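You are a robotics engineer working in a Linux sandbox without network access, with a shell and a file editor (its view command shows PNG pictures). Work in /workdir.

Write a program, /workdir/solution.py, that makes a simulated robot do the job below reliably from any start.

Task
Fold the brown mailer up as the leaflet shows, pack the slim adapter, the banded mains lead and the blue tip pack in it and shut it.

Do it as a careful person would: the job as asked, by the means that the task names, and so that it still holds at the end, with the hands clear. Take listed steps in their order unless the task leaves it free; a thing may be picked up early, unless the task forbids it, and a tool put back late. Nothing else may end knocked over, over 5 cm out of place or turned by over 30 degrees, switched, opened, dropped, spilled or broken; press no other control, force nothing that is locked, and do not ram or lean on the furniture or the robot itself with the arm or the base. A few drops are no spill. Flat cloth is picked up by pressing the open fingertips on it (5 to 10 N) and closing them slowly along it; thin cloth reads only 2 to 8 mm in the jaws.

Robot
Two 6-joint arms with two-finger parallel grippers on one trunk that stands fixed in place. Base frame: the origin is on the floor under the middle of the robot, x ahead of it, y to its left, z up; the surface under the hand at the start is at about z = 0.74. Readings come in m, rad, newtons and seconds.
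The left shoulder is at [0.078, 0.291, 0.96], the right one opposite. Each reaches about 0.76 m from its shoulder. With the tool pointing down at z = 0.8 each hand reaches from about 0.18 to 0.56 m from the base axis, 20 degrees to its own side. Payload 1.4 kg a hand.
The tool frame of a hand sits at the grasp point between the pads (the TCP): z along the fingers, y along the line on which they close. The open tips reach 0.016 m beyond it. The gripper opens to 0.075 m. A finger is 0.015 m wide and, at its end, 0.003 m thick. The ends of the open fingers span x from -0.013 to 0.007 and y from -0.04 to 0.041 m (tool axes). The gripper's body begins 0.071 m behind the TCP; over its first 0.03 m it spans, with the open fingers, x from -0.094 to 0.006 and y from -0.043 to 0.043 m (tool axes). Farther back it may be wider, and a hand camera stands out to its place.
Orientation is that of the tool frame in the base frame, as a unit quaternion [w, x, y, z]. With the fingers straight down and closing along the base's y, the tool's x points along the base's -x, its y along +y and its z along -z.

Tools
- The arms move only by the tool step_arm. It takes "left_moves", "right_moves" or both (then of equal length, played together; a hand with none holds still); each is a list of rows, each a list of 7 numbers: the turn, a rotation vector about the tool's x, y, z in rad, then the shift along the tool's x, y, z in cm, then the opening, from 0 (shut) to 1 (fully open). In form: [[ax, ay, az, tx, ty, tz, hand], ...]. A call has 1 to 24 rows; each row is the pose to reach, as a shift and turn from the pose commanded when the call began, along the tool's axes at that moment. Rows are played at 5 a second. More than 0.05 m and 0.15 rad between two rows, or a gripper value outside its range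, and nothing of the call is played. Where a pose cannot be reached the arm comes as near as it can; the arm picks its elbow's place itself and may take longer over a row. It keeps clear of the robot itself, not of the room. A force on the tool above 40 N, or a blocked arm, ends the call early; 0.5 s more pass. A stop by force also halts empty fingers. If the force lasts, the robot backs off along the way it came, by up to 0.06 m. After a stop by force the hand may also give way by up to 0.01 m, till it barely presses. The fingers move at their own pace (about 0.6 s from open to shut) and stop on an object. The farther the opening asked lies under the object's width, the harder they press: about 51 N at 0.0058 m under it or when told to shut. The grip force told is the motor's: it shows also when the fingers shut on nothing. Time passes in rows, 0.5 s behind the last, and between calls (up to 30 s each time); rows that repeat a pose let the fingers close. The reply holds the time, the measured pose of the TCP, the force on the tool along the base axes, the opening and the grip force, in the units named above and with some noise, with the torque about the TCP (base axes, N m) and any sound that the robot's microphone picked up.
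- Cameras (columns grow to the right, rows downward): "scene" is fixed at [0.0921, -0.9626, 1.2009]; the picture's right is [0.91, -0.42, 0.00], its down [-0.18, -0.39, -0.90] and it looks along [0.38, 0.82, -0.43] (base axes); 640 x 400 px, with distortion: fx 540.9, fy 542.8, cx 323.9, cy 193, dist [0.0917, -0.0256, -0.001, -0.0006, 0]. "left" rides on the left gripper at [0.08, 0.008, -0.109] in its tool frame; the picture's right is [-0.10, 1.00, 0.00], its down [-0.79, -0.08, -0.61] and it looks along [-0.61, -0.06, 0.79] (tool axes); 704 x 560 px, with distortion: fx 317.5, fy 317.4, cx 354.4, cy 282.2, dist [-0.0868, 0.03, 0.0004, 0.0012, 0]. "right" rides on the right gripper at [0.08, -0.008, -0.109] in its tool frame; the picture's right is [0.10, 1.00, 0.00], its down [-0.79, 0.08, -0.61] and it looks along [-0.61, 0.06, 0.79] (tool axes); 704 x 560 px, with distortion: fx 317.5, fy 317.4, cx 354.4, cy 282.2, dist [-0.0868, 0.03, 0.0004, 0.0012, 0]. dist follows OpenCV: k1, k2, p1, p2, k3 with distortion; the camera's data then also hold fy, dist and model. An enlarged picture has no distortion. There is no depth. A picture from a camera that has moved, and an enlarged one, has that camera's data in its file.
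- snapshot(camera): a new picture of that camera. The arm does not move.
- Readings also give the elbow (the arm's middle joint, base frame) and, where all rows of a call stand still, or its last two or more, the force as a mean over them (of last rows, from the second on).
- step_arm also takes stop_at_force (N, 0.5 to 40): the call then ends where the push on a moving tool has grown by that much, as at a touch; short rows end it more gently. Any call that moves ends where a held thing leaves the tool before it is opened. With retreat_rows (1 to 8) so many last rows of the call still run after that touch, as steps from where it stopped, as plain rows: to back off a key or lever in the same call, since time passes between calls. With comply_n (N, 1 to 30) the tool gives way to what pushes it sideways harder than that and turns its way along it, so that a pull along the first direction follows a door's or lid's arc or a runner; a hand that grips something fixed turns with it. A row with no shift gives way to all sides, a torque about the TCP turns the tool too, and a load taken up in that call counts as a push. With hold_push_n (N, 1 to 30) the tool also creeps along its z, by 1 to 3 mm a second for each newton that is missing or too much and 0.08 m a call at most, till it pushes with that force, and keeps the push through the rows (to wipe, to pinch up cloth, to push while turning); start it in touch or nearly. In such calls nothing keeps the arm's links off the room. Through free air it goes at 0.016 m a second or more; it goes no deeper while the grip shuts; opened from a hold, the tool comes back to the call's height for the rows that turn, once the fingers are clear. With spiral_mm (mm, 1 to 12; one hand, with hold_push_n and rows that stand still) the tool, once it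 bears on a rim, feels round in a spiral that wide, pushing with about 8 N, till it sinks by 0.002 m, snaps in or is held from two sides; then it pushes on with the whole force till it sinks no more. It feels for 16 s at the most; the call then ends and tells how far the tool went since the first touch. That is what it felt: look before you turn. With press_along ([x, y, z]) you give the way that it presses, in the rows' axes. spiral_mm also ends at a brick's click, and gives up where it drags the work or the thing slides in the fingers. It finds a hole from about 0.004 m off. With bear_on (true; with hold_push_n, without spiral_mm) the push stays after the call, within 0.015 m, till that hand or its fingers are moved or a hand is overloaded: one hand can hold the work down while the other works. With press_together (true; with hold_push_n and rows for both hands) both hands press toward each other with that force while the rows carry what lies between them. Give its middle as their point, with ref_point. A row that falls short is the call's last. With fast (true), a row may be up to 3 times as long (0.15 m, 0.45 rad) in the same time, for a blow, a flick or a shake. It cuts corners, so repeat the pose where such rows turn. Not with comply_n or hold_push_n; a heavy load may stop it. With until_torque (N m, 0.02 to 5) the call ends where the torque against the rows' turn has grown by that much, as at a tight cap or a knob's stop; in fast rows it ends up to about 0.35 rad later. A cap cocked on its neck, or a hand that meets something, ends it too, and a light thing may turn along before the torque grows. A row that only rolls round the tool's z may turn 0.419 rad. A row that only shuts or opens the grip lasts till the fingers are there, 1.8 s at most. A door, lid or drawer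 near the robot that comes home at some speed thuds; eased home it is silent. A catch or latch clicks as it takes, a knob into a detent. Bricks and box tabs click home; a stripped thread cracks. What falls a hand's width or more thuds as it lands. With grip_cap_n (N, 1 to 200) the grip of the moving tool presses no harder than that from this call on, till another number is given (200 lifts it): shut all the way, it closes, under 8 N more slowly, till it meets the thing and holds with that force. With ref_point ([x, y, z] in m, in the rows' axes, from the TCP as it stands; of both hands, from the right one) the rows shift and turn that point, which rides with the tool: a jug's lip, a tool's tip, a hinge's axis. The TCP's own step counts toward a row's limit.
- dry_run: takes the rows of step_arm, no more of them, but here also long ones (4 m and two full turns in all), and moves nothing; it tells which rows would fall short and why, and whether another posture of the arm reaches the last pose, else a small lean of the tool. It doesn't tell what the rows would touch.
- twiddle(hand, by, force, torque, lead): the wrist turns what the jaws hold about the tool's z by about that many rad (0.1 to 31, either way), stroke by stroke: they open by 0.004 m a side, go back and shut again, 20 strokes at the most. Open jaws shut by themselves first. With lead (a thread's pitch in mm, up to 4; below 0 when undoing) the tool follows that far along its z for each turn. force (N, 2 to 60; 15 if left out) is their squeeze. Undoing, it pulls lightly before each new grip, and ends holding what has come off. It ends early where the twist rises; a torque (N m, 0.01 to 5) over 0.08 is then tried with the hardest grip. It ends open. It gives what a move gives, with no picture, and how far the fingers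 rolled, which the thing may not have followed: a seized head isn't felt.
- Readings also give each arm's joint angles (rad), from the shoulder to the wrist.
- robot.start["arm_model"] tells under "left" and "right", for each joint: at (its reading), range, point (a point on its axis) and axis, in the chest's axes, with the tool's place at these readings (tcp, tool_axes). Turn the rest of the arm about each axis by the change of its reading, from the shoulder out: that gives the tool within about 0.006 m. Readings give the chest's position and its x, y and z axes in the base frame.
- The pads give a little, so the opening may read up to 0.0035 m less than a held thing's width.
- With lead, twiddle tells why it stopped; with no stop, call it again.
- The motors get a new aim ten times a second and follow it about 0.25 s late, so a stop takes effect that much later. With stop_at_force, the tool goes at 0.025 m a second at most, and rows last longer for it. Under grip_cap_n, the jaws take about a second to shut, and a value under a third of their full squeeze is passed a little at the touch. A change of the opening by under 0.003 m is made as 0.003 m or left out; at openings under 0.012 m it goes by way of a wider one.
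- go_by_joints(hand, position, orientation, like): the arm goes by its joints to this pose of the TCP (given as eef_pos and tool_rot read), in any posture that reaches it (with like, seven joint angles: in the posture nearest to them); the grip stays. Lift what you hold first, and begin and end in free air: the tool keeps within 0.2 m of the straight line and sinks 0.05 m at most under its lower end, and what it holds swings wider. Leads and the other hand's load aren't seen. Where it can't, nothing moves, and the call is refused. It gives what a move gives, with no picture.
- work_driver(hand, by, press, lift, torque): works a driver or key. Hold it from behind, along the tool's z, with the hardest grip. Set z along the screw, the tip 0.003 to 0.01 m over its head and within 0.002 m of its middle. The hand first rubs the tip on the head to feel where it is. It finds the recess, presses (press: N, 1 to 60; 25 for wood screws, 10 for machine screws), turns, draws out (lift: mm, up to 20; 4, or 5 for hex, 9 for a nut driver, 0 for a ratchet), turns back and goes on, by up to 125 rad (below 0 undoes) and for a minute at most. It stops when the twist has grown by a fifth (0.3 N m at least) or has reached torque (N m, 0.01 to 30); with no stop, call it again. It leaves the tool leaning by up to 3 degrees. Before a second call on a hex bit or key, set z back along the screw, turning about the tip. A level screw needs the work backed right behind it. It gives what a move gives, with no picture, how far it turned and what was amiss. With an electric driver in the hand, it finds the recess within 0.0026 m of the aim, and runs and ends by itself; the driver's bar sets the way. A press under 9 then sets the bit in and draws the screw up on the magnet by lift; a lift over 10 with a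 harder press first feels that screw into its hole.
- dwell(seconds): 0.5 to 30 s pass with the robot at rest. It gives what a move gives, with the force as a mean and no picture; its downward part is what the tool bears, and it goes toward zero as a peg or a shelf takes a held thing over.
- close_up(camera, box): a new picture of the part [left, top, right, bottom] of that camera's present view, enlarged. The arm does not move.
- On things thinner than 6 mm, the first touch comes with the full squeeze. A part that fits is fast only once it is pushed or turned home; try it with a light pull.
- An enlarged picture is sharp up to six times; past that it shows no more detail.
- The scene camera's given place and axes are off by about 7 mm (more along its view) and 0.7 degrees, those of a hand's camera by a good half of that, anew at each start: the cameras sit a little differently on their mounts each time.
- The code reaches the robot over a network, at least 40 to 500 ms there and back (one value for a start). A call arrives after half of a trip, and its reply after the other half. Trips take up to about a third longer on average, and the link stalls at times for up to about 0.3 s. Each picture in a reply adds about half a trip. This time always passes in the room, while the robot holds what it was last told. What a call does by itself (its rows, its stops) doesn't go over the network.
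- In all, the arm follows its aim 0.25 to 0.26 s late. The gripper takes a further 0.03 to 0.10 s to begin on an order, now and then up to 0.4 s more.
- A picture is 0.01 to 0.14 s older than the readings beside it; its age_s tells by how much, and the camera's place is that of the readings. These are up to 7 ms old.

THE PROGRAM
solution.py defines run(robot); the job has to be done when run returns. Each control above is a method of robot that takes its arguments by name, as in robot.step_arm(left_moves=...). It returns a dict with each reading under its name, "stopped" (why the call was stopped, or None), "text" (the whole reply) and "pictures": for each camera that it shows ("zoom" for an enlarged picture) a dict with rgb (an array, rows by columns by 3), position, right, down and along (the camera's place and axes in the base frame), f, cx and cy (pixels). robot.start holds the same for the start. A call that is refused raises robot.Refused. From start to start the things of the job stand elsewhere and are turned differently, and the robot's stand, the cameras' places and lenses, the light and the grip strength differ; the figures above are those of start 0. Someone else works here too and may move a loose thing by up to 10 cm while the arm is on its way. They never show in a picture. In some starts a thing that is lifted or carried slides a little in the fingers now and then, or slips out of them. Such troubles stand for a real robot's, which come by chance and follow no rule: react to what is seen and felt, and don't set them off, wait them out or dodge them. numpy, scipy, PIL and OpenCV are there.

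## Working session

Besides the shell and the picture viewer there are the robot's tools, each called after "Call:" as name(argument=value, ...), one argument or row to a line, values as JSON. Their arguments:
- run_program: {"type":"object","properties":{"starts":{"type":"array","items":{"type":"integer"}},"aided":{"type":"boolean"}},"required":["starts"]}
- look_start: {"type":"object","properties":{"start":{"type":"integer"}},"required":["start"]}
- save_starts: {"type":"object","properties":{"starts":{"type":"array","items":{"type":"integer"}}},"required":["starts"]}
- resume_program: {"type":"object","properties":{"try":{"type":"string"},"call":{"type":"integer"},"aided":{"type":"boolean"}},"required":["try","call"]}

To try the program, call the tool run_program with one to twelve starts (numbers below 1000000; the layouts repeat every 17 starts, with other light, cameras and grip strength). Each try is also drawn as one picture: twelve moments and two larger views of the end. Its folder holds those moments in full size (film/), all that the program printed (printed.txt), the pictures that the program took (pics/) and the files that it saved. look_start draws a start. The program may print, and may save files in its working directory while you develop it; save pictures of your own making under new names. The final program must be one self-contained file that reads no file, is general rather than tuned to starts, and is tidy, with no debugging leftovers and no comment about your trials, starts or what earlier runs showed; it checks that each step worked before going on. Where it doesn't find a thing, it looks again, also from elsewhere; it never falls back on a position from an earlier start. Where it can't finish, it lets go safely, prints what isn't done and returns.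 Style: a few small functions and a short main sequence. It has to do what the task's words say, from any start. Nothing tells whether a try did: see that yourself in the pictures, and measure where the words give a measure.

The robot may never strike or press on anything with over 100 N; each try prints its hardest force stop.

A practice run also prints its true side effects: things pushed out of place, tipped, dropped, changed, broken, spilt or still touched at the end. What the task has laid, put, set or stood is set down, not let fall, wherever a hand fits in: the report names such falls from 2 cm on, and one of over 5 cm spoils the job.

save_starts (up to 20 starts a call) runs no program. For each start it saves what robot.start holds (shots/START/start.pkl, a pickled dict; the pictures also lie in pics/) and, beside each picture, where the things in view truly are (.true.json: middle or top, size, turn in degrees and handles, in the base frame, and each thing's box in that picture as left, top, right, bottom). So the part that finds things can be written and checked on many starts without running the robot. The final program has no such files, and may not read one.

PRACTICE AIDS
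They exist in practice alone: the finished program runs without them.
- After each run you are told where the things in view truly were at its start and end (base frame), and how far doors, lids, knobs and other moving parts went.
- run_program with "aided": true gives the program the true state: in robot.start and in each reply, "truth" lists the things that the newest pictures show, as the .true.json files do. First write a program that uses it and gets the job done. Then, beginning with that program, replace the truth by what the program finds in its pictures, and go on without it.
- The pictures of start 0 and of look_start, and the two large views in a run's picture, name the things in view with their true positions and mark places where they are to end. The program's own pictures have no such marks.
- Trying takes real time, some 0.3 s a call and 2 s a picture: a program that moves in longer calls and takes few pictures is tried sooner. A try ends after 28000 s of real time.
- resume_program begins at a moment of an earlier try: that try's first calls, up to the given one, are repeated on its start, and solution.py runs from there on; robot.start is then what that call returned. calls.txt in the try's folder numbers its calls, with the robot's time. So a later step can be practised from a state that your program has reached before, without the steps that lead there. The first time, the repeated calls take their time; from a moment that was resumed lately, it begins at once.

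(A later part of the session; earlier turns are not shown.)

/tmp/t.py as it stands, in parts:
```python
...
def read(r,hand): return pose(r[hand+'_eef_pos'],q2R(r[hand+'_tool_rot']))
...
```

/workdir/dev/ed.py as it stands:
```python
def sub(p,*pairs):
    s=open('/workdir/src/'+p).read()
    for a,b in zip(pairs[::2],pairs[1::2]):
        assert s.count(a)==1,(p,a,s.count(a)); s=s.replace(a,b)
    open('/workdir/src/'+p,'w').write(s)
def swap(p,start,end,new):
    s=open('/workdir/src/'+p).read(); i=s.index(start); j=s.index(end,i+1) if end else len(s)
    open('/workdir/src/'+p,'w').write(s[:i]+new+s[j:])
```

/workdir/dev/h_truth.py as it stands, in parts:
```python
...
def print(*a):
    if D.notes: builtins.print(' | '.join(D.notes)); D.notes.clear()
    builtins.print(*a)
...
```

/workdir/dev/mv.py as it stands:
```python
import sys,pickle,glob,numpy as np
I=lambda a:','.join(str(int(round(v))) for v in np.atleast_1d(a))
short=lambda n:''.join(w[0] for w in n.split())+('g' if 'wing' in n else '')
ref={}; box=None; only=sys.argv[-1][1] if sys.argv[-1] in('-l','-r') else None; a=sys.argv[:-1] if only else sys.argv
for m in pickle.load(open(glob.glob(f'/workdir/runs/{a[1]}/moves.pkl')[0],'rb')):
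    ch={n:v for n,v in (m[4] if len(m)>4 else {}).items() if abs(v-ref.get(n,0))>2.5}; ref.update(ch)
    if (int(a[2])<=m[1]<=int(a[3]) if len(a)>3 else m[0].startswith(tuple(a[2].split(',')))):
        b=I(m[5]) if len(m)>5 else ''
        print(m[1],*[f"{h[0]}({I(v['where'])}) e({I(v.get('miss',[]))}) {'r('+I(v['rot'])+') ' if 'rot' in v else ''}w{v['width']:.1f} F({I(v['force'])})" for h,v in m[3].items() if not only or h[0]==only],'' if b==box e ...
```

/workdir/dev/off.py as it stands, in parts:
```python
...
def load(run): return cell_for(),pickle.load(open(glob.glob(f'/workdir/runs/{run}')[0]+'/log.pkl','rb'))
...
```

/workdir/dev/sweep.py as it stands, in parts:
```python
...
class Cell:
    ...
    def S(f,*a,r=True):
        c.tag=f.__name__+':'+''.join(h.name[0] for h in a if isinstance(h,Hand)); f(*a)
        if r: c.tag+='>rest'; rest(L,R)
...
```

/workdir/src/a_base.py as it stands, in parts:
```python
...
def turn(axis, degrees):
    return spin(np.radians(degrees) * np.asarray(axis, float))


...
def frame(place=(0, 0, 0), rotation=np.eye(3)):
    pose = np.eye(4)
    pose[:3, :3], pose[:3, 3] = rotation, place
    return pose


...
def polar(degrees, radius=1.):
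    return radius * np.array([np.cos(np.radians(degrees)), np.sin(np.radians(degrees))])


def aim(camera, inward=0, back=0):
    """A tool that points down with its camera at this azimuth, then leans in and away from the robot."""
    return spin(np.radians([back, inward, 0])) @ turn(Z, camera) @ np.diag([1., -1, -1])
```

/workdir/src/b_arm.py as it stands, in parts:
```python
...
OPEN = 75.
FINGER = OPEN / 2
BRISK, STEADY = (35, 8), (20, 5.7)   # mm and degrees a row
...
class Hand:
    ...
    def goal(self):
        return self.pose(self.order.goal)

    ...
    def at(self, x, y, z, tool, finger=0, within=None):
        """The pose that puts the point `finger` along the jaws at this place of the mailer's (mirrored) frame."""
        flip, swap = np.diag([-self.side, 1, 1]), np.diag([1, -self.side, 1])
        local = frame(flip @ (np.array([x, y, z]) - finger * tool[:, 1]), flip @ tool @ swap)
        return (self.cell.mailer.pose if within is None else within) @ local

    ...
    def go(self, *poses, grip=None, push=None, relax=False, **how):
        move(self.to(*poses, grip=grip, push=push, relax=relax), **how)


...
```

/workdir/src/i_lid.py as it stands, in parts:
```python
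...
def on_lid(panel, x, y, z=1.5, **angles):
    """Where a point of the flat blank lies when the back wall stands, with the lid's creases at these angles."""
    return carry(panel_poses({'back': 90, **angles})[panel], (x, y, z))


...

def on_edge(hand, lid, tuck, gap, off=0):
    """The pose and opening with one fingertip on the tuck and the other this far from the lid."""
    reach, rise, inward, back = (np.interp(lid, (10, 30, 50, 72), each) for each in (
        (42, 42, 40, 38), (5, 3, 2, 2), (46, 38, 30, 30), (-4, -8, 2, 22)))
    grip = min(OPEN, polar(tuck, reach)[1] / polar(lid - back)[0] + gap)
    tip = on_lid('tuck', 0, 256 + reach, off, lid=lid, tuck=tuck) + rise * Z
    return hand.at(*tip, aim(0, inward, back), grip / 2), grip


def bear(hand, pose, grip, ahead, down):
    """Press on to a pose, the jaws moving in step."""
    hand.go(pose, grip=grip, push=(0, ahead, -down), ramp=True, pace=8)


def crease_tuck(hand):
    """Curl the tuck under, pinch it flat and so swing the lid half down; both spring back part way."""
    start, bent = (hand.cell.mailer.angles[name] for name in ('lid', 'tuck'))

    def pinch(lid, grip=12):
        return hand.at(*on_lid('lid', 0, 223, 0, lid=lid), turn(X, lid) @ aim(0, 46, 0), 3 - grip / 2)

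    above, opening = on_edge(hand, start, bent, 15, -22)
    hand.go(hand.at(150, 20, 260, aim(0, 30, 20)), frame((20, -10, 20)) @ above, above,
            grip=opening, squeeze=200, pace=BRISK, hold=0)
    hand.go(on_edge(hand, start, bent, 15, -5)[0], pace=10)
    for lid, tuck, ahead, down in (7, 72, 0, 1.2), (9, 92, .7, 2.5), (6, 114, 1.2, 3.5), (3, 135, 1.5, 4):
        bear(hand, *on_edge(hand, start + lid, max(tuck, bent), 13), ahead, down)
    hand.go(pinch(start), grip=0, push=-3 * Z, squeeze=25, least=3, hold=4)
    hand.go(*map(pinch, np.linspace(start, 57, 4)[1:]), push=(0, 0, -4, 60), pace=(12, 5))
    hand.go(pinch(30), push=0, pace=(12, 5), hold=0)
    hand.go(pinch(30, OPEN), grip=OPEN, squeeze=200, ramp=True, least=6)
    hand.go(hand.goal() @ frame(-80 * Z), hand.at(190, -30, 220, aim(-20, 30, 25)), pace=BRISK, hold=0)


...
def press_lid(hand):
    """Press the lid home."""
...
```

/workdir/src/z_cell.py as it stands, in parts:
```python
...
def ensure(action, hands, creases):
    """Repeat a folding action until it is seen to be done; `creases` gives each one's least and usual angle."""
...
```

```bash
cd /workdir; cat src/c_card.py src/e_track.py src/z_cell.py
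```

```text
# ---------------------------------------------------------------- the mailer

CARD, WALL = 3., 69.      # the card's thickness and the folded mailer's height
Panel = namedtuple('Panel', 'parent hinge axis corners')
EAR = [(100, 67.5), (156, 67.5), (160, 71), (160, 114), (135, 127.5), (100, 130)]
HALF_TUCK = [(88, 256), (88, 297), (85, 309), (78, 316), (67, 318.5)]


def mirrored(corners):
    return [(-x, y) for x, y in corners[::-1]]


def blank_panels():
    """The blank's panels: each with its parent, its crease and its corners as it lies flat."""
    panels = {'floor': Panel(None, (0, 0), (1, 0), [(-103.2, -64), (103.2, -64), (103.2, 64), (-103.2, 64)]),
              'front': Panel('floor', (0, -64), (-1, 0), [(-100, -132), (100, -132), (100, -64), (-100, -64)]),
              'back': Panel('floor', (0, 64), (1, 0), [(-100, 64), (100, 64), (100, 132), (-100, 132)]),
              'lid': Panel('back', (0, 132), (1, 0), [(-92, 132), (92, 132), (92, 256), (-92, 256)]),
              'tuck': Panel('lid', (0, 256), (1, 0), HALF_TUCK + mirrored(HALF_TUCK))}
    sides = {'front ear': ('front', 100, [(x, -y) for x, y in EAR[::-1]]),
             'back ear': ('back', 100, EAR),
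             'outer wall': ('floor', 103.2, [(103.2, -65.5), (171.3, -65.5), (171.3, 65.5), (103.2, 65.5)]),
             'wall top': ('outer wall', 171.3, [(171.3, -61.5), (178.2, -61.3), (178.2, 61.3), (171.3, 61.5)]),
             'inner wall': ('wall top', 178.2, [(178.2, -61.3), (244.3, -58.5), (244.3, 58.5), (178.2, 61.3)]),
             'wing': ('lid', 92, [(92, 136), (105, 138), (117, 145), (130, 157), (142, 173), (151.5, 188),
                                  (151.5, 229), (92, 250)])}
    for side, sign in ('right', 1), ('left', -1):
        for name, (parent, x, corners) in sides.items():
            panels[f'{side} {name}'] = Panel(parent if parent in panels else f'{side} {parent}', (sign * x, 0),
                                             (0, -sign), corners if sign > 0 else mirrored(corners))
    return panels


PANELS = blank_panels()


def panel_poses(angles):
    """Each panel's pose in the mailer's frame, with the creases at these angles."""
    poses = {None: np.eye(4)}
    for name, panel in PANELS.items():
        hinge = frame((*panel.hinge, CARD / 2))
        fold = frame(rotation=turn((*panel.axis, 0), angles.get(name, 0)))
        poses[name] = poses[panel.parent] @ hinge @ fold @ inv(hinge)
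    return poses


class Mailer:
    """Where the mailer stands and how far each crease is folded."""

    def __init__(self):
        self.pose = on_table(385, 0, -90)
        self.angles = dict.fromkeys(list(PANELS)[1:], 0.)


    def stands(self):
        return self.angles['back'] > 45

    def holds(self, place):
        x, y, _ = carry(inv(self.pose), place[:3, 3])
        return self.stands() and abs(x) < 95 and abs(y) < 64


# ---------------------------------------------------------------- following the mailer

SLABS = [np.array([(x, y, z) for x, y in panel.corners for z in (0, CARD)]) for panel in PANELS.values()]
SLAB_POINTS, SLAB_PANEL = np.vstack(SLABS), np.repeat(np.arange(len(SLABS)), [len(slab) for slab in SLABS])
SLAB_ENDS = np.cumsum([len(slab) for slab in SLABS])[:-1]


def card_evidence(picture):
    """1 on card, -1 beside it, and 0 on what is dark enough to be a hand."""
    brown = picture.brownness()
    return (picture.clear * (brown - (1 - brown) * (against_table(picture)[0] > .5))).astype(np.float32)


def edge_evidence(picture):
    """Near 1 along the card's cut edges."""
    shade = np.log(picture.grey)
    slope = np.hypot(cv2.Sobel(shade, -1, 1, 0), cv2.Sobel(shade, -1, 0, 1))
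    return cv2.GaussianBlur(np.minimum(slope / .5, 1) * picture.clear, (0, 0), 1.5)


class View:
    """A picture, ready to be compared with shapes that the mailer may have."""

    def __init__(self, picture):
        self.picture, self.camera = picture, picture.camera()
        self.card, self.edges = card_evidence(picture), edge_evidence(picture)

    def within(self, image, corners):
        return sum_within(image, np.split(self.picture.project(corners, self.camera), SLAB_ENDS))

    def along(self, points):
        return sample(self.edges, self.picture.project(points, self.camera)[None]).sum()


def fit_mailer(pictures, pose, angles, loose):
    """The pose and the loose creases' angles that fit the pictures best; None if they don't show the mailer.

    `angles` are those from before; `loose` gives those that are now expected.
    """
    views, names = [View(picture) for picture in pictures], list(loose)
    rims = np.isin(RIM_PANEL, [list(PANELS).index(name) for name in loose])
    points, panels = np.r_[SLAB_POINTS, RIM_POINTS[rims]], np.r_[SLAB_PANEL, RIM_PANEL[rims]]
    expected = np.array(list(loose.values()), float)

    def state(x):
        return pose @ frame((*x[:2], 0), turn(Z, x[2])), {**angles, **dict(zip(loose, x[3:]))}

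    def shape(x):
        place, folds = state(x)
        return np.split(carry(place, folded(points, panels, folds)), [len(SLAB_POINTS)])

    def likeness(x):
        corners, edges = shape(x)
        return (sum(view.within(view.card, corners) + 20 * view.along(edges) for view in views)
                - 3 * np.abs(x[3:] - expected).sum())

    x = np.r_[climb(lambda shift: likeness(np.r_[shift, expected]), np.zeros(3), np.array([16, 16, 8]), 2), expected]
    for i in [*range(3, len(x))] * 2:
        trials = x[i], angles[names[i - 3]], *range(0, 125, 5)
        x = max((np.r_[x[:i], angle, x[i + 1:]] for angle in trials), key=likeness)
    x = climb(likeness, x, np.r_[4, 4, 2, np.full(len(loose), 4)], 3)
    card, seen = np.sum([[view.within(image, shape(x)[0]) for image in (view.card, abs(view.card))] for view in views], 0)
    return state(x) if card > .7 * seen > 5000 else None


def look(cell, expected=(), hands=()):
    """Rest the hands and see where the mailer stands, and how far the creases are folded that should now be so."""
    mailer, hands = cell.mailer, hands or cell.hands
    expected = dict(expected, front=dict(expected).get('front', mailer.angles['front']))
    for shift in (0, 0, 0), (0, 0, 45), (30, 0, 20):
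        rest(*hands, shift=shift)
        found = fit_mailer([snapshot(hand) for hand in hands], mailer.pose, mailer.angles, expected)
        for hand in hands:
            hand.anchor()
        if found:
            mailer.pose, mailer.angles = found
            return
    raise Trouble('the mailer was lost from sight')

# ---------------------------------------------------------------- the job

class Cell:
    """The robot with its two hands, and what is known of the mailer."""

    def __init__(self, robot):
        self.robot, self.reply, self.mailer = robot, robot.start, Mailer()
        self.left, self.right = Hand(self, 'left'), Hand(self, 'right')
        self.hands = self.left, self.right
        self.rounds = []          # sightings of the flat blank
        self.places = {}          # where each thing was last seen
        self.taken = None         # the map's cells that are not free table
        self.station = STATIONS[0]    # the pose at which the mailer is folded
        self.load = None          # the grasp of the thing that is being carried, and where it came from
        self.attempt = 0          # how often the present step has been tried before

    def call(self, control, **arguments):
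        try:
            reply = getattr(self.robot, control)(**arguments)
        except self.robot.Refused as refusal:
            raise Trouble(str(refusal))
        if 'left_eef_pos' in reply:
            self.reply = reply
        return reply


def let_go(cell):
    """Put back what is being carried; then ease off, loosen both grips and draw the hands away."""
    load, cell.load = cell.load, None
    if load:
        set_down(*load, holding(*load, CARRY_HEIGHT))
    move(*(h.to(push=0, relax=True) for h in cell.hands), least=2, hold=0)
    move(*(h.to(grip=min(OPEN, h.width + 20)) for h in cell.hands), hold=2)
    low = [h for h in cell.hands if h.where()[2] < 170]
    for hand in low:
        backed = hand.goal() @ frame(-40 * Z)
        hand.go(backed, frame(max(0, 90 - hand.where()[2]) * Z) @ backed, hold=0)
    rest(*cell.hands)


def attempt(cell, action, *arguments):
    """Do one action; if it runs into trouble, let go."""
    try:
        action(*arguments)
    except Trouble as trouble:
        print(f'{action.__name__}: {trouble}')
        let_go(cell)


def ensure(action, hands, creases):
    """Repeat a folding action until it is seen to be done; `creases` gives each one's least and usual angle."""
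    cell = hands[0].cell
    creases = {name if name in PANELS else f'{hand.name} {name}': pair
               for hand in hands for name, pair in creases.items()}
    for cell.attempt in range(5):
        attempt(cell, action, *hands)
        look(cell, {name: usual for name, (_, usual) in creases.items()})
        open_ones = [name for name, (least, _) in creases.items() if cell.mailer.angles[name] < least]
        if not open_ones:
            return
    raise Trouble(f'the {open_ones[0]} would not fold')


def see_to(cell, thing, action, done):
    """Repeat an action on a thing until it is seen to be done."""
    for cell.attempt in range(8):
        if done(cell, thing):
            return
        attempt(cell, action, cell, thing)
    raise Trouble(f'could not {action.__name__} the {thing.name}')


def fold_mailer(cell):
    left, right = [cell.left], [cell.right]
    survey(cell)
    square_blank(cell)
    rest(*cell.hands)
    for hand in right, left:
        ensure(prise_flap, hand, {'inner wall': (11, 15)})
        ensure(prise_back_ear, hand, {'back ear': (10, 15)})
    ensure(prise_front, right, {'front': (7, 11)})
    ensure(raise_front, right, {'front': (77, 86), 'left front ear': (-90, -36), 'right front ear': (-90, -36)})
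    for hand in right, left:
        ensure(fold_front_ear, hand, {'front ear': (78, 87)})
    ensure(right_front, right, {'front': (81, 87)})
    for hand in right, left:
        ensure(fold_back_ear, hand, {'back ear': (82, 90)})
    for hand in right, left:
        ensure(fold_side, hand, {'outer wall': (83, 90), 'wall top': (0, 81), 'inner wall': (0, 98), 'back': (0, 90)})


def pack_things(cell):
    for thing in THINGS:
        see_to(cell, thing, pack, packed)


def shut_mailer(cell):
    ensure(bend_wings, cell.hands, {'wing': (40, 57)})
    ensure(crease_wings, cell.hands, {'wing': (86, 94)})
    ensure(bend_tuck, [cell.right], {'tuck': (48, 59), 'lid': (-20, 2)})
    ensure(crease_tuck, [cell.right], {'tuck': (80, 93), 'lid': (-20, 27)})
    ensure(lower_lid, [cell.right], {'lid': (60, 84), 'tuck': (80, 95)})
    ensure(press_lid, [cell.right], {'lid': (86, 91), 'tuck': (80, 89)})


def run(robot):
    cell = Cell(robot)
    to_do = {'folded': fold_mailer, 'packed': pack_things, 'shut': shut_mailer}
    try:
        for done, stage in list(to_do.items()):
            stage(cell)
            del to_do[done]
        print('The mailer is folded, packed and shut.')
    except Trouble as trouble:
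        with suppress(Trouble):
            let_go(cell)
        print(f'Stopped because {trouble}. The mailer is not {", not ".join(to_do)}.')
```

```bash
cd /workdir/dev; python3 mv.py 111_start4 21.,22.,23. -r | cut -c1-220; cat t42.py | head -40
```

```text
477 r(2,59,227) e(4,-3,-12) r(-2,-2,0) w49.6 F(6,2,0) [-2,0,-1]
478 r(1,57,222) e(2,4,-3) r(0,-1,-1) w49.6 F(8,2,2) 
479 r(3,35,202) e(4,4,-2) r(0,-1,-1) w52.7 F(6,1,3)  l10 t73
480 r(2,30,186) e(3,2,-1) r(0,-1,-1) w55.8 F(4,1,4)  t98
481 r(2,36,174) e(2,-2,-1) r(-1,-1,0) w52.0 F(-6,-1,3)  l4 t114
482 r(1,46,165) e(2,-2,0) r(-1,-1,0) w43.2 F(-5,-1,4)  t131
483 r(2,57,159) e(2,-3,-1) r(-1,0,0) w7.5 F(4,1,2) [-1,0,-1] t172
484 r(0,-17,113) e(1,-3,-5) r(-1,-1,0) w7.1 F(1,0,5) [-1,1,0] l58
485 r(2,18,145) e(2,0,-2) r(0,0,0) w7.1 F(-3,-2,-1) [-2,6,-1] l32
486 r(-1,-7,132) e(0,4,1) r(0,0,0) w75.1 F(4,2,-1) [-2,5,-1] l29 t101
487 r(191,-26,226) e(0,4,6) r(2,0,0) w75.1 F(-2,-1,-2) 
488 r(161,-46,199) e(1,-1,-1) r(0,0,0) w75.1 F(-4,-2,-2) 
491 r(26,3,178) e(1,-4,-2) r(-1,-1,0) w54.1 F(0,0,2) [-1,0,0]
492 r(10,2,157) e(2,-2,0) r(-1,-1,0) w54.1 F(-1,-1,2) 
493 r(4,-3,143) e(5,-5,-2) r(-1,-1,-1) w51.0 F(0,-2,3)  l34 t112
494 r(3,-9,127) e(4,-3,-1) r(-1,-1,0) w51.3 F(4,1,2)  l44 t120
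495 r(3,-13,113) e(3,-1,0) r(0,0,0) w54.4 F(2,2,2)  l51 t123
496 r(3,-19,100) e(1,-1,0) r(0,0,0) w54.4 F(3,2,3)  l60
497 r(2,-23,82) e(-1,1,0) r(0,-1,1) w54.7 F(2,2,2)  l72
498 r(5,-36,86) e(4,5,-3) r(1,-1,0) w74.8 F(-2,-2,3) [0,-9,-2] l76 t101
499 r(2,-39,75) e(3,6,-1) r(1,-1,0) w74.8 F(2,-1,6)  l88
500 r(2,-34,93) e(1,7,5) r(1,0,0) w74.5 F(0,0,-2)  l70
501 r(0,-37,180) e(0,5,2) r(1,1,0) w74.5 F(-1,1,-3)  l48
502 r(162,-48,202) e(-1,0,2) r(0,0,0) w74.5 F(-2,1,-2) [0,-9,-1]
505 r(22,-22,150) e(1,-4,-3) r(-1,-1,0) w60.5 F(0,-1,2) [0,0,0]
506 r(10,-20,128) e(2,-5,0) r(-1,-1,0) w60.5 F(1,-1,3) 
507 r(7,-23,111) e(7,-7,-3) r(-2,-2,0) w57.8 F(-1,-2,3) [-1,0,0] l57 t108
508 r(7,-18,108) e(6,-6,-5) r(-2,-2,0) w54.7 F(-6,-4,0) [-1,1,0] t117
509 r(6,-19,108) e(6,-7,-5) r(-2,-2,0) w54.7 F(-4,-2,1) 
510 r(5,-26,93) e(4,-7,-6) r(-2,-2,0) w55.1 F(3,1,2)  l69
511 r(6,-29,76) e(3,-5,-6) r(-1,-1,1) w55.1 F(3,3,3)  l80
512 r(8,-42,80) e(8,0,-8) r(0,-2,0) w75.1 F(-1,-1,3) [0,-5,-2] l84 t100
513 r(6,-45,72) e(7,0,-4) r(0,-2,0) w74.8 F(2,-2,6)  l92
514 r(2,-37,91) e(2,4,3) r(0,-1,0) w74.8 F(0,0,-3) [-1,-4,-2] l75
515 r(-1,-39,184) e(-1,3,5) r(1,1,0) w74.8 F(-1,1,-3)  l53
516 r(162,-36,201) e(-1,0,1) r(0,0,0) w74.8 F(-4,-1,-2) 
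519 r(26,-27,143) e(4,-3,-4) r(-1,-1,0) w59.8 F(1,0,2) [-1,0,0]
520 r(12,-24,119) e(4,-4,-2) r(-1,-1,0) w59.8 F(0,-1,2)  l56 t103
521 r(9,-26,104) e(8,-7,-4) r(-2,-2,0) w59.8 F(0,-2,3)  l61 t106
522 r(9,-21,101) e(7,-6,-6) r(-2,-2,0) w56.1 F(-6,-4,2)  l64 t115
523 r(8,-22,101) e(7,-7,-6) r(-1,-2,0) w56.1 F(-5,-3,2) 
524 r(7,-26,92) e(6,-7,-7) r(-2,-2,0) w56.1 F(2,1,2)  l70
525 r(7,-28,76) e(4,-4,-6) r(-1,-1,0) w56.4 F(3,2,2)  l80
526 r(9,-45,79) e(9,-3,-10) r(0,-2,0) w75.1 F(-2,-2,2) [-1,-8,-3] l86 t100
527 r(7,-48,72) e(8,-2,-4) r(-1,-2,0) w75.1 F(1,-3,11)  l92
528 r(3,-40,89) e(3,1,0) r(0,-1,0) w75.1 F(-1,-1,-2)  l77
529 r(-2,-39,180) e(-2,3,2) r(1,1,0) w75.1 F(0,0,-2)  l55
530 r(164,-25,199) e(0,2,0) r(0,0,0) w75.1 F(-4,-2,-2) [-1,-8,-2]
533 r(27,-29,141) e(4,-2,-3) r(-1,-1,0) w59.8 F(0,-1,3) [-1,0,0]
534 r(14,-26,114) e(6,-5,-4) r(-1,-1,0) w60.2 F(-2,-2,2)  l58
535 r(8,-25,102) e(7,-5,-4) r(-1,-2,-1) w57.1 F(0,-2,3) [-2,0,0] l63 t111
536 r(9,-22,99) e(7,-6,-6) r(-1,-2,0) w57.1 F(-4,-2,2) 
537 r(8,-22,98) e(7,-6,-6) r(-1,-2,0) w54.4 F(-5,-3,2)  l66 t119
538 r(7,-25,93) e(6,-6,-7) r(-1,-2,1) w54.7 F(2,2,2) [-2,1,0] l70
539 r(7,-28,76) e(5,-4,-6) r(-1,-1,0) w54.7 F(2,2,2)  l80
540 r(9,-44,78) e(9,-3,-10) r(0,-2,0) w75.1 F(-2,-3,2) [-1,-8,-4] l86 t100
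541 r(8,-48,73) e(8,-3,-3) r(-1,-2,0) w74.8 F(1,-2,10)  l92
542 r(1,-39,91) e(0,2,3) r(0,0,0) w74.8 F(-1,0,-2) [-2,-8,-4] l75
543 r(-3,-38,180) e(-3,4,2) r(1,1,0) w74.8 F(-1,1,-1)  l64 t104
544 r(165,-12,199) e(0,-1,-1) r(0,0,0) w74.8 F(-4,-1,-2) [-2,-8,-3]
547 r(23,-32,135) e(0,-1,1) r(0,0,0) w0.0 F(1,0,2) [-1,0,0]
548 r(29,-36,96) e(3,-3,-2) r(-1,-1,0) w0.0 F(0,0,4)  l77 t100
549 r(28,-39,82) e(3,-1,-3) r(0,-1,0) w0.0 F(1,1,5)  l85
550 r(30,-40,71) e(5,0,-4) r(0,-1,0) w0.0 F(2,0,3)  l91
551 r(30,-41,70) e(5,-1,0) r(0,-1,0) w0.0 F(-1,-2,10) 
552 r(30,-42,69) e(5,-2,-1) r(0,-1,0) w0.0 F(1,-1,14) 
553 r(29,-41,70) e(4,-1,0) r(0,-1,-1) w0.0 F(0,-1,9) 
554 r(27,-36,121) e(2,3,1) r(1,-1,-1) w0.0 F(0,0,-3)  l66 t104
555 r(164,6,201) e(-2,1,1) r(0,0,0) w75.1 F(-4,-1,-2) [-1,-1,0]
import sys,pickle,glob,numpy as np
for run in sys.argv[1:]:
    print(run)
    for m in pickle.load(open(glob.glob(f'/workdir/runs/{run}/moves.pkl')[0],'rb')):
        if not m[0].startswith(('20.','21.')) or 'right' not in m[3]: continue
        A=m[4]; v=m[3]['right']
        if 'lid' not in A or 'tuck' not in A: continue
        th,ph=A['lid'],A['tuck']; r=np.radians
        tip=np.array(v['where'][1:])-[v['width']/2+m[5][1],0]; cr=np.array([62.5-124*np.sin(r(th)),69.5+124*np.cos(r(th))]); u=np.array([-np.sin(r(th+ph)),np.cos(r(th+ph))]); d=tip-cr
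        if abs(d@[u[1],-u[0]])<16 or m[0].startswith('20.'): print(f"  {m[1]} lid {th:.1f} tuck {ph:.1f} s {d@u:.0f} n {d@[u[1],-u[0]]:.0f} w{v['width']:.0f} box {m[5][1]:.0f}")
```

View /workdir/runs/111_start4/film.png

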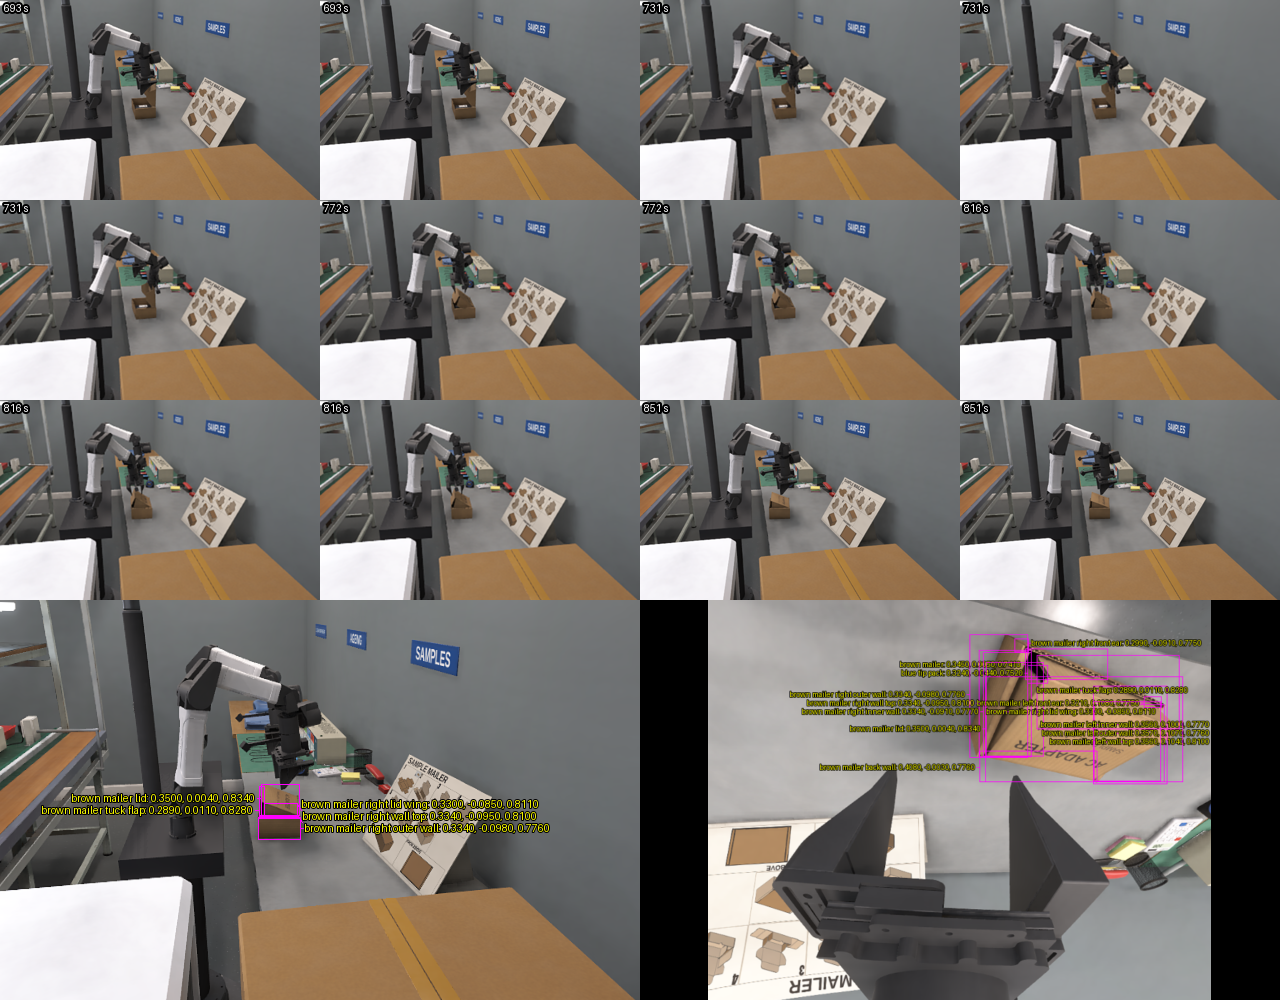

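```bash
cd /workdir/dev; cat > t43.py <<'E'
import sys,pickle,glob,numpy as np,os
for d in sorted(glob.glob('/workdir/runs/*')):
    f=d+'/moves.pkl'
    if not os.path.exists(f): continue
    try: M=pickle.load(open(f,'rb'))
    except Exception as e: continue
    try:
        L=[(m[0],m[1],m[4]) for m in M if 'lid' in m[4] and 'tuck' in m[4]]
    except Exception as e: continue
    if not L or max(a['lid'] for _,_,a in L)<85: continue
    mt=max(a['tuck'] for _,_,a in L); last=L[-1][2]
    print(os.path.basename(d),'max tuck %.0f'%mt,'max lid %.0f'%max(a['lid'] for _,_,a in L),{k:round(v,1) for k,v in last.items() if k in('lid','tuck','right wing','left wing','front','back')})
E
python3 t43.py; cat i_lid_v110.py | sed -n 38,140p
```

```text
093_start7 max tuck 116 max lid 91 {'front': 89.3, 'back': 90.8, 'lid': 91.4, 'tuck': 88.2, 'right wing': 92.2, 'left wing': 92.8}
094_start7 max tuck 112 max lid 92 {'front': 89.3, 'back': 90.6, 'lid': 91.5, 'tuck': 88.1, 'right wing': 92.2, 'left wing': 92.8}
098_start2 max tuck 125 max lid 91 {'front': 89.3, 'back': 91.1, 'lid': 91.0, 'tuck': 88.6, 'right wing': 94.7, 'left wing': 94.1}
100_start4 max tuck 38 max lid 88 {'front': 90.7, 'back': 91.1, 'lid': 55.6, 'tuck': 29.2, 'right wing': 92.6, 'left wing': 93.0}
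101_start2 max tuck 40 max lid 88 {'front': 90.7, 'back': 91.1, 'lid': 84.6, 'tuck': 33.6, 'right wing': 94.4, 'left wing': 93.8}
102_start4 max tuck 79 max lid 88 {'front': 90.8, 'back': 91.1, 'lid': 55.6, 'tuck': 34.4, 'right wing': 92.8, 'left wing': 93.2}
104_start4 max tuck 120 max lid 92 {'front': 89.3, 'back': 90.6, 'lid': 91.5, 'tuck': 88.1, 'right wing': 93.0, 'left wing': 93.4}
105_start4 max tuck 125 max lid 92 {'front': 89.3, 'back': 90.6, 'lid': 91.5, 'tuck': 88.1, 'right wing': 93.0, 'left wing': 93.4}
108_start4 max tuck 105 max lid 92 {'front': 89.3, 'back': 90.6, 'lid': 91.5, 'tuck': 88.1, 'right wing': 93.0, 'left wing': 93.4}
109_start4 max tuck 121 max lid 92 {'front': 89.3, 'back': 90.6, 'lid': 91.5, 'tuck': 88.1, 'right wing': 93.0, 'left wing': 93.4}
111_start4 max tuck 172 max lid 92 {'front': 89.3, 'back': 91.1, 'lid': 65.9, 'tuck': 104.0, 'right wing': 92.9, 'left wing': 93.3}
    move(*(h.to(h.at(190, 0, 170, aim(-30, 40, 15))) for h in hands), pace=BRISK, hold=0)


def bend_tuck(hand):
    """Take the tuck from above, bend it forward as far as the wrist goes and push it on with the upper finger."""
    start = max(11, hand.cell.mailer.angles['tuck'])

    def tuck(angle, y=288, slant=25):
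        return astride(hand, 'tuck', 0, y, slant, {'back': 90, 'tuck': angle})

    def upon(angle, lean, grip):
        return hand.at(*on_lid('tuck', 0, 294, 0, lid=2, tuck=angle), turn(X, lean) @ aim(0, 25, 0), -grip / 2)

    hand.go(hand.at(170, -40, 220, aim(-45, 15, 22)), hand.at(50, 10, 280, aim(0, 28, 22)), tuck(start, 330, 33),
            grip=OPEN, pace=BRISK, hold=0)
    hand.go(tuck(start), pace=12)
    hand.go(grip=0, squeeze=200, hold=3)
    hand.go(*map(tuck, np.linspace(start, 86, 5)[1:]), push=(0, 0, -4, 120), pace=(20, 4.6))
    for angle, lean, grip in (95, 84, 16), (107, 80, FINGER):
        hand.go(upon(angle, lean, grip), grip=grip, push=(0, 1.7, -6.7), ramp=True, pace=6, least=4)
    hand.go(tuck(72), tuck(54), push=0, hold=0)
    hand.go(tuck(54, 335), hand.at(190, -20, 230, aim(-10, 30, 30)), pace=BRISK, hold=0)


def lower_lid(hand):
    """Draw the lid down by its tuck, curl the tuck under and slip it in, with the other hand as a backstop."""
    helper, stop = hand.other, aim(-75, 52, -12)
    start, bent = (hand.cell.mailer.angles[name] for name in ('lid', 'tuck'))

    def on_edge(lid, tuck, back, gap, off=0):
        """The pose and opening with one fingertip on the tuck and the other this far from the lid."""
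        reach = np.interp(tuck, (95, 118), (41, 38))
        grip = min(OPEN, polar(tuck, reach)[1] / polar(lid - back)[0] + gap)
        tip = on_lid('tuck', -35, 256 + reach, off, lid=lid, tuck=tuck) + 2 * Z
        return hand.at(*tip, aim(0, 32, back), grip / 2), grip

    def on_top(lid):
        return hand.at(*on_lid('lid', -35, 203, 0, lid=lid), aim(0, 30, 0), -FINGER), OPEN

    above, opening = on_edge(start, bent, 18, 5, -22)
    way_over = [hand.at(150, 20, 260, aim(0, 30, 20)), hand.at(0, 45, 262, aim(0, 32, 20)), above]
    way_round = [helper.at(200, 30, 125, aim(-70, 45, 5)), helper.at(150, 88, 70, stop), helper.at(42, 88, 32, stop)]
    helper.go(*way_round, grip=0, squeeze=200, pace=BRISK, hold=0)
    helper.go(helper.at(42, 69, 25, stop), pace=10)
    hand.go(*way_over, grip=opening, squeeze=200, pace=BRISK, hold=0)
    hand.go(on_edge(start, bent, 18, 5, -5)[0], pace=10)
    steps = [(*on_edge(max(lid, start + 3), max(tuck, bent), 10, 15), ahead, down)
             for lid, tuck, ahead, down in ((7, 68, -.5, 2), (13, 78, -.3, 3), (30, 81, .4, 3), (45, 83, 1.5, 3))]
    steps += [(*on_edge(48, 102, -2, 12), 4, 2.5), (*on_edge(48, 120, -1, 6), 4.5, 3), (*on_edge(60, 119, 10, 5), 3.5, 4.5),
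              (*on_edge(72, 116, 20, 4), 2, 6), (*on_top(75), -1.5, 5), (*on_top(86), -1.5, 6)]
    for pose, grip, ahead, down in steps:
        move(hand.to(pose, grip=grip, push=(0, ahead, -down)), helper.to(push=-max(0, ahead - 2) * Y),
             ramp=True, pace=8)
        if hand.miss() > 17:
            break
    hand.go(frame(20 * Z) @ hand.pose(), grip=OPEN, push=0, pace=6, hold=0)
    hand.go(frame(25 * Z) @ above, way_over[0], pace=(28, 8), hold=0)
    helper.go(*way_round[::-1], push=0, pace=BRISK, hold=0)


def press_lid(hand):
    """Press the lid home."""
    tool = aim(0, 20, 10)
    hand.go(hand.at(25, -30, 135, tool), grip=0, pace=BRISK, hold=2)
    for y, z, force in (-34, 98, 2), (-38, 85, 3), (-40, 75, 4), (-40, 70, 6), (-40, 70, 12):
        hand.go(hand.at(25, y, z, tool), push=-force * Z, pace=8)
    hand.go(push=-2 * Z, least=3)
    hand.go(hand.at(25, -40, 120, tool), push=0, pace=8)
```

```bash
cd /workdir; cp src/i_lid.py dev/i_lid_v111.py; cat > /tmp/e.py <<'E'
exec(open('dev/ed.py').read())
swap('src/i_lid.py','def on_edge(','def press_lid(','''def on_edge(hand, lid, tuck, gap, off=0):
    """The pose and opening with one fingertip on the tuck and the other this far from the lid."""
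    back = max(-4, lid - 28)
    grip = min(OPEN, polar(tuck, 42)[1] / polar(lid - back)[0] + gap)
    tip = on_lid('tuck', 0, 298, off, lid=lid, tuck=tuck) + turn(X, back) @ (5 * Z)
    return hand.at(*tip, turn(X, back) @ aim(0, 46, 0), grip / 2), grip


def lower_lid(hand):
    """Curl the tuck under, hold it so against the lid and swing it in behind the front wall."""
    start, bent = (hand.cell.mailer.angles[name] for name in ('lid', 'tuck'))

    def bear(pose, grip, ahead, down):
        hand.go(pose, grip=grip, push=(0, ahead, -down), ramp=True, pace=8)

    def on_top(lid):
        return hand.at(*on_lid('lid', 0, 203, 0, lid=lid), aim(0, 30, 0), -FINGER)

    above, opening = on_edge(hand, start, bent, 15, -22)
    hand.go(hand.at(150, 20, 260, aim(0, 30, 20)), frame((20, -10, 20)) @ above, above,
            grip=opening, squeeze=200, pace=BRISK, hold=0)
    hand.go(on_edge(hand, start, bent, 15, -5)[0], pace=10)
    for lid, tuck, gap, ahead, down in ((9, 72, 13, 0, 1.2), (11, 92, 13, .7, 2.5), (9, 112, 10, 1, 3.5),
                                        (12, 120, 2, 0, 4.3), (26, 121, 2, .3, 4.3), (40, 121, 2, .7, 3.8),
                                        (55, 121, 2, 1, 3.3), (69, 121, 2, 1, 3.3)):
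        bear(*on_edge(hand, max(lid, start), max(tuck, bent), gap), ahead, down)
    for lid in 76, 86:
        bear(on_top(lid), OPEN, -1, 5.5)
    hand.go(on_top(76), push=0, pace=6, hold=0)
    hand.go(frame(90 * Z) @ hand.goal(), hold=0)


''')
sub('src/z_cell.py',"""    ensure(crease_tuck, [cell.right], {'tuck': (80, 93), 'lid': (-20, 27)})
""","")
E
python3 /tmp/e.py; cat dev/ed.py; cat dev/sweep.py; cat dev/h_truth.py; cat dev/mk.py
```

```text
def sub(p,*pairs):
    s=open('/workdir/src/'+p).read()
    for a,b in zip(pairs[::2],pairs[1::2]):
        assert s.count(a)==1,(p,a,s.count(a)); s=s.replace(a,b)
    open('/workdir/src/'+p,'w').write(s)
def swap(p,start,end,new):
    s=open('/workdir/src/'+p).read(); i=s.index(start); j=s.index(end,i+1) if end else len(s)
    open('/workdir/src/'+p,'w').write(s[:i]+new+s[j:])
"""offline: play the choreography on a perfect robot, check joints / gaps / leaflet"""
import sys,glob,numpy as np
import geo, base1
src=''.join(open(f'/workdir/src/{f}.py').read() for f in ['a_base','b_arm','c_card','h_fold','i_lid'])
exec(src); FLEX=0*FLEX; BACKLASH=0*BACKLASH
def Q(R): q=Rotation.from_matrix(R).as_quat(); return [q[3],*q[:3]]
class Cell:
    def __init__(s,x0,y0,yaw=-90):
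        s.mailer=Mailer(); s.attempt=0; s.station=s.mailer.pose=on_table(x0,y0,yaw); s.reply={'pictures':{n:dict(right=X,down=Y,along=Z,position=X) for n in ('left','right')}}; s.rec=[]; s.told=[]; s.tag=''; s.calls=0; s.rows=0
        for n,sg in(('left',1),('right',-1)): s.put(n,frame((300,150*sg,1000),DOWN))
        s.hands=s.left,s.right=Hand(s,'left'),Hand(s,'right')
    def put(s,n,T): T=T@inv(TIP); s.reply.update({n+'_eef_pos':T[:3,3]/1000,n+'_tool_rot':Q(T[:3,:3]),n+'_gripper_width':.003})
    def call(s,name,**k): s.calls+=1; s.rows+=max(len(v) for v in k.values() if isinstance(v,list)); return dict(stopped=None,text='')
_move,_st=move,stations
def stations(legs,pace,least):
    rows=_st(legs,pace,least); c=legs[0].hand.cell
    for r in rows:
        d={h.name:(h.goal(),h.opening) for h in(c.left,c.right)}; d.update({l.hand.name:(p,l.grip) for l,p in zip(legs,r)}); c.rec.append((c.tag,d))
    return rows
_or=orders
def orders(legs,rows):
    t=_or(legs,rows); c=legs[0].hand.cell
    c.told+=[(c.tag,l.hand.name,o.told,l.grip,l.hand.order.push) for r in t for l,o in zip(legs,r)]
    return t
def move(*legs,**k):
    _move(*legs,**k)
    for l in legs: l.hand.cell.put(l.hand.name,l.hand.goal())
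def look(c,e=(),hands=()): rest(*(hands or c.hands)); c.mailer.angles.update(e)
def play(c):
    L,R=c.left,c.right
    def S(f,*a,r=True):
        c.tag=f.__name__+':'+''.join(h.name[0] for h in a if isinstance(h,Hand)); f(*a)
        if r: c.tag+='>rest'; rest(L,R)
    S(rest,L,R)
    for h in(R,L): S(prise_flap,h); S(prise_back_ear,h)
    S(prise_front,R); c.mailer.angles['front']=12; S(raise_front,R); c.mailer.angles['front']=42; S(raise_front,R)
    for h in(R,L): S(fold_front_ear,h)
    S(right_front,R)
    for h in(R,L): S(fold_back_ear,h)
    c.mailer.angles['front']=87; S(fold_side,R); c.mailer.angles['back']=50; S(raise_back,L); c.mailer.angles['right outer wall']=90; S(fold_side,L); c.mailer.angles.update(tuck=53,lid=2)
    S(bend_wings,L,R); S(crease_wings,L,R); c.mailer.angles['tuck']=0; S(bend_tuck,R); c.mailer.angles['tuck']=59; S(crease_tuck,R); c.mailer.angles.update(lid=27,tuck=94); S(lower_lid,R); c.mailer.angles['lid']=55; S(lower_lid,R); c.mailer.angles['lid']=15; S(lower_lid,R); S(press_lid,R)
def M(T): T=T@inv(TIP); T=T.copy(); T[:3,3]/=1000; return T
def leaf(x,y): return [np.array([[x+dx,y+dy,.74+dz] for dx,dz in((0,0),(.14,.265),(.18,0)) for dy in(0,-.4)])]
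if __name__=='__main__':
  for x0,y0 in eval(sys.argv[1]):
    c=Cell(x0,y0)
    try: play(c)
    except Trouble as e: print('TROUBLE',c.tag,e)
    print('==',x0,y0,'calls',c.calls,'rows',c.rows); out={}
    for tag,d in c.rec:
        A={h:geo.arm_parts(h,M(T),g/75) for h,(T,g) in d.items()}; o=out.setdefault(tag,dict(m=(9,''),arm=1,plate=1,leaf=1))
        for h in d:
            q=base1.ik(h,M(d[h][0])); q=LOW if q is None else q; mm=np.minimum(q-LOW,HIGH-q); o['m']=min(o['m'],(base1.margin(h,M(d[h][0])),h[0]+str(mm.argmin()+1))); o['plate']=min(o['plate'],geo.gap(A[h][:-1],geo.PLATE)[0])
        o['arm']=min(o['arm'],geo.gap(A['left'],A['right'])[0]); lf=geo.gap(A['right'],leaf(.453,-.149))
        if lf[0]<o['leaf']: o['leaf'],o['lp']=lf[0],' '+geo.NAMES[lf[1]]+str((1000*M(d['right'][0])[:3,3]).round())
    for tag,h,T,g,_ in c.told:
        d=geo.gap(geo.arm_parts(h,M(T),g/75)[:-1],geo.PLATE); o=out[tag]; o['told']=min(o.get('told',(1,)),(d[0],h[0],geo.NAMES[d[1]])); o['ped']=min(o.get('ped',(99,)),(round(pedestal_gap(T)),h[0],*(carry(inv(c.station),T[:3,3])).round().astype(int).tolist()))
    for t,o in out.items():
        s=(f" m{o['m'][0]:.2f}{o['m'][1]}" if o['m'][0]<.2 else '')+''.join(f" {k}{o[k]*1000:.0f}" for k,l in(('arm',.035),('plate',.04),('leaf',.025)) if o[k]<l)
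        if o['told'][0]<.035: s+=f" told{o['told'][0]*1000:.0f}{o['told'][1:]}"
        if o['ped'][0]<16: s+=f" PED{o['ped']}"
        if o['leaf']<.025: s+=o['lp']
        if s: print('  ',t,s)
class Stop(BaseException): pass
D.step=0; D.depth=0
def unit(f,tag):
    def g(*a,**k):
        if D.depth: return f(*a,**k)
        i=D.step; D.step+=1
        if i<FIRST: return
        save_state(D.cell,i)
        if i>=LAST: raise Stop
        D.tag=f'{i}.{tag(*a)}'; D.depth=1
        try: return f(*a,**k)
        finally: D.depth=0
    return g
def gauge(c):
    if D.truth: D.G=c.mailer.pose@inv(true_pose())
    print('station',I(xyyaw(c.station)[:2]),'at',I(xyyaw(c.mailer.pose)),'gauge',I(xyyaw(c.mailer.pose)-xyyaw(true_pose())) if D.truth else '',[len(r) for r in c.rounds])
I=lambda a:','.join(str(int(round(v))) for v in np.atleast_1d(a))
_sq=square_blank
def square_blank(c): _sq(c); gauge(c)
survey=unit(survey,lambda c:'survey'); square_blank=unit(square_blank,lambda c:'square')
ensure=unit(ensure,lambda f,hands,*a:f.__name__+':'+''.join(h.name[0] for h in hands)); see_to=unit(see_to,lambda c,t,f,d:f.__name__+':'+t.name.split()[-1])
_rest=rest
def rest(*h,**k):
    if D.depth or FIRST<=2: _rest(*h,**k)
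_look=look
def look(c,expected=(),hands=()):
    before,old=dict(c.mailer.angles),c.mailer.pose; n=len(D.log); _look(c,expected,hands); A=c.mailer.angles; d=xyyaw(inv(old)@c.mailer.pose); s=''
    if D.truth:
        T,B=D.G@true_pose(),true_angles(); e=xyyaw(inv(T)@c.mailer.pose)
        for x in D.log[n:]: x['true']=(T,{**A,**B})
        s=(f' ERR {I(e)}' if max(abs(e[0]),abs(e[1]-1.5),3*abs(e[2]))>3.5 else '')+''.join(f' !{short(k)}{v:.0f}' for k,v in B.items() if abs(v-A[k])>(20 if 'top' in k else 4.5 if k in expected or k=='front' else 7))
    D.notes.append(f"{D.tag.split('.')[0]}"+(f'#{c.attempt}' if c.attempt else '')+' '+' '.join(f'{short(k)}{v:.0f}' for k,v in A.items() if abs(v-before[k])>3 or k in list(expected)[:1])+(f' moved {I(d)}' if max(abs(d[0]),abs(d[1]),3*abs(d[2]))>6 else '')+s+('' if len(D.log)-n<=2 else ' RELOOK'))
D.notes=[]
import builtins
def print(*a):
    if D.notes: builtins.print(' | '.join(D.notes)); D.notes.clear()
    builtins.print(*a)
_set_down=set_down
def set_down(g,place,*way):
    ok=_set_down(g,place,*way); t=D.truth.get(g.thing.name); c=g.hand.cell; off=''
    if t: off=I(xyyaw(inv(place)@c.mailer.pose@inv(true_pose())@on_table(*(1000*np.array(t['centre'][:2])),t['yaw'])))+f" tilt{t['tilt']}"
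    D.notes.append(f"set {g.thing.name.split()[-1]} {D.calls} {I(g[2:])} {'ok' if ok else 'NO'} off {off}"); return ok
_close_in=close_in
def close_in(g):
    was=g.hand.cell.places[g.thing]; ok=_close_in(g); now=g.hand.cell.places.get(g.thing)
    if not ok: D.notes.append(f"close_in failed {g.thing.name.split()[-1]} {D.calls} {I(xyyaw(was))}>{'' if now is None else I(xyyaw(now))}")
    return ok
_drag=drag_blank
def drag_blank(c): D.notes.append('drag '+I(xyyaw(inv(c.mailer.pose)@c.station))); _drag(c)
_cal=calibrate
def calibrate(c,r):
    m=_cal(c,r); D.notes.append(f'cal {m:.1f}'); return m
_Cell=Cell
def Cell(robot): D.cell=load_state(robot,STATES[min(STATES,key=lambda t:abs(t-robot.start['t']))]) if STATES else _Cell(robot); return D.cell
_run=run
def run(robot):
    try: _run(robot); save_state(D.cell,D.step)
    except Stop: pass
    except Exception: print('FAIL',D.tag,D.calls,[f"{f.name}:{f.lineno}" for f in traceback.extract_tb(sys.exc_info()[2])][2:],repr(sys.exc_info()[1]))
    dump(); print('t',round(D.cell.reply['t']),'calls',D.calls,'real',round(time.time()-D.t0))
"""usage: mk.py HARNESS [first last [run ...]]  -> solution.py ; 'final' for the plain program"""
import sys,glob,pickle
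src=''.join(open(f).read() for f in sorted(glob.glob('/workdir/src/[a-z]_*.py'))); a=sys.argv[1:]
if a[0]!='final':
    first,last=(int(a[1]),int(a[2])) if len(a)>1 else (0,99); sts={}
    for r in a[3:]:
        st=pickle.load(open(f'/workdir/runs/{r}/states.pkl','rb'))[first]; print(r,'resume at call',st['call'])
        sts[next(float(l.split()[1]) for l in open(f'/workdir/runs/{r}/calls.txt') if l.split()[:1]==[str(st['call'])])]=st
    src+=open('/workdir/dev/harness.py').read()+f'FIRST,LAST={first},{last}\nSTATES=pickle.loads({pickle.dumps(sts)!r})\n'+open(f'/workdir/dev/h_{a[0]}.py').read()
compile(src,'s','exec'); open('/workdir/solution.py','w').write(src)Traceback (most recent call last):
  File "/tmp/e.py", line 2, in <module>
    swap('src/i_lid.py','def on_edge(','def press_lid(','''def on_edge(hand, lid, tuck, gap, off=0):
    ~~~~^^^^^^^^^^^^^^^^^^^^^^^^^^^^^^^^^^^^^^^^^^^^^^^^^^^^^^^^^^^^^^^^^^^^^^^^^^^^^^^^^^^^^^^^^^^^
        """The pose and opening with one fingertip on the tuck and the other this far from the lid."""
        ^^^^^^^^^^^^^^^^^^^^^^^^^^^^^^^^^^^^^^^^^^^^^^^^^^^^^^^^^^^^^^^^^^^^^^^^^^^^^^^^^^^^^^^^^^^^^^
    ...<29 lines>...
    
    
    ''')
    ^^^^
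  File "<string>", line 7, in swap
FileNotFoundError: [Errno 2] No such file or directory: '/workdir/src/src/i_lid.py'
```

```bash
cd /workdir; sed -i "s#'src/#'#g" /tmp/e.py; python3 /tmp/e.py; cd dev; python3 - <<'E'
s=open('sweep.py').read()
i=s.index("S(crease_tuck,R)"); j=s.index("S(press_lid,R)")
s=s[:i]+"S(lower_lid,R); c.mailer.angles.update(lid=50,tuck=66); S(lower_lid,R); "+s[j:]
open('sweep.py','w').write(s)
E
python3 sweep.py "[(350,0),(385,0),(365,80),(400,40)]" | grep -E "==|lid|TROUBLE"; cd ..; python3 dev/mk.py truth 20 99 095_start4 106_start14 106_start10 106_start11 106_start16; grep -n STATIONS src/f_setup.py | head -3
```

```text
== 350 0 calls 330 rows 1741
   lower_lid:r  PED(9, 'r', 17, -40, 68)
== 385 0 calls 330 rows 1752
== 365 80 calls 330 rows 1746
== 400 40 calls 330 rows 1753
095_start4 resume at call 465
106_start14 resume at call 470
106_start10 resume at call 544
106_start11 resume at call 500
106_start16 resume at call 468
5:STATIONS = [on_table(x, y, -90) for x, y in ((385, 0), (380, 20), (372, 40), (368, 60), (365, 80))]
47:            pictures = tour(cell, WIDE_VIEWS[1:3], STATIONS[0] @ frame(shift))
61:    pictures = study_blank(cell, WIDE_VIEWS, STATIONS[0])
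```

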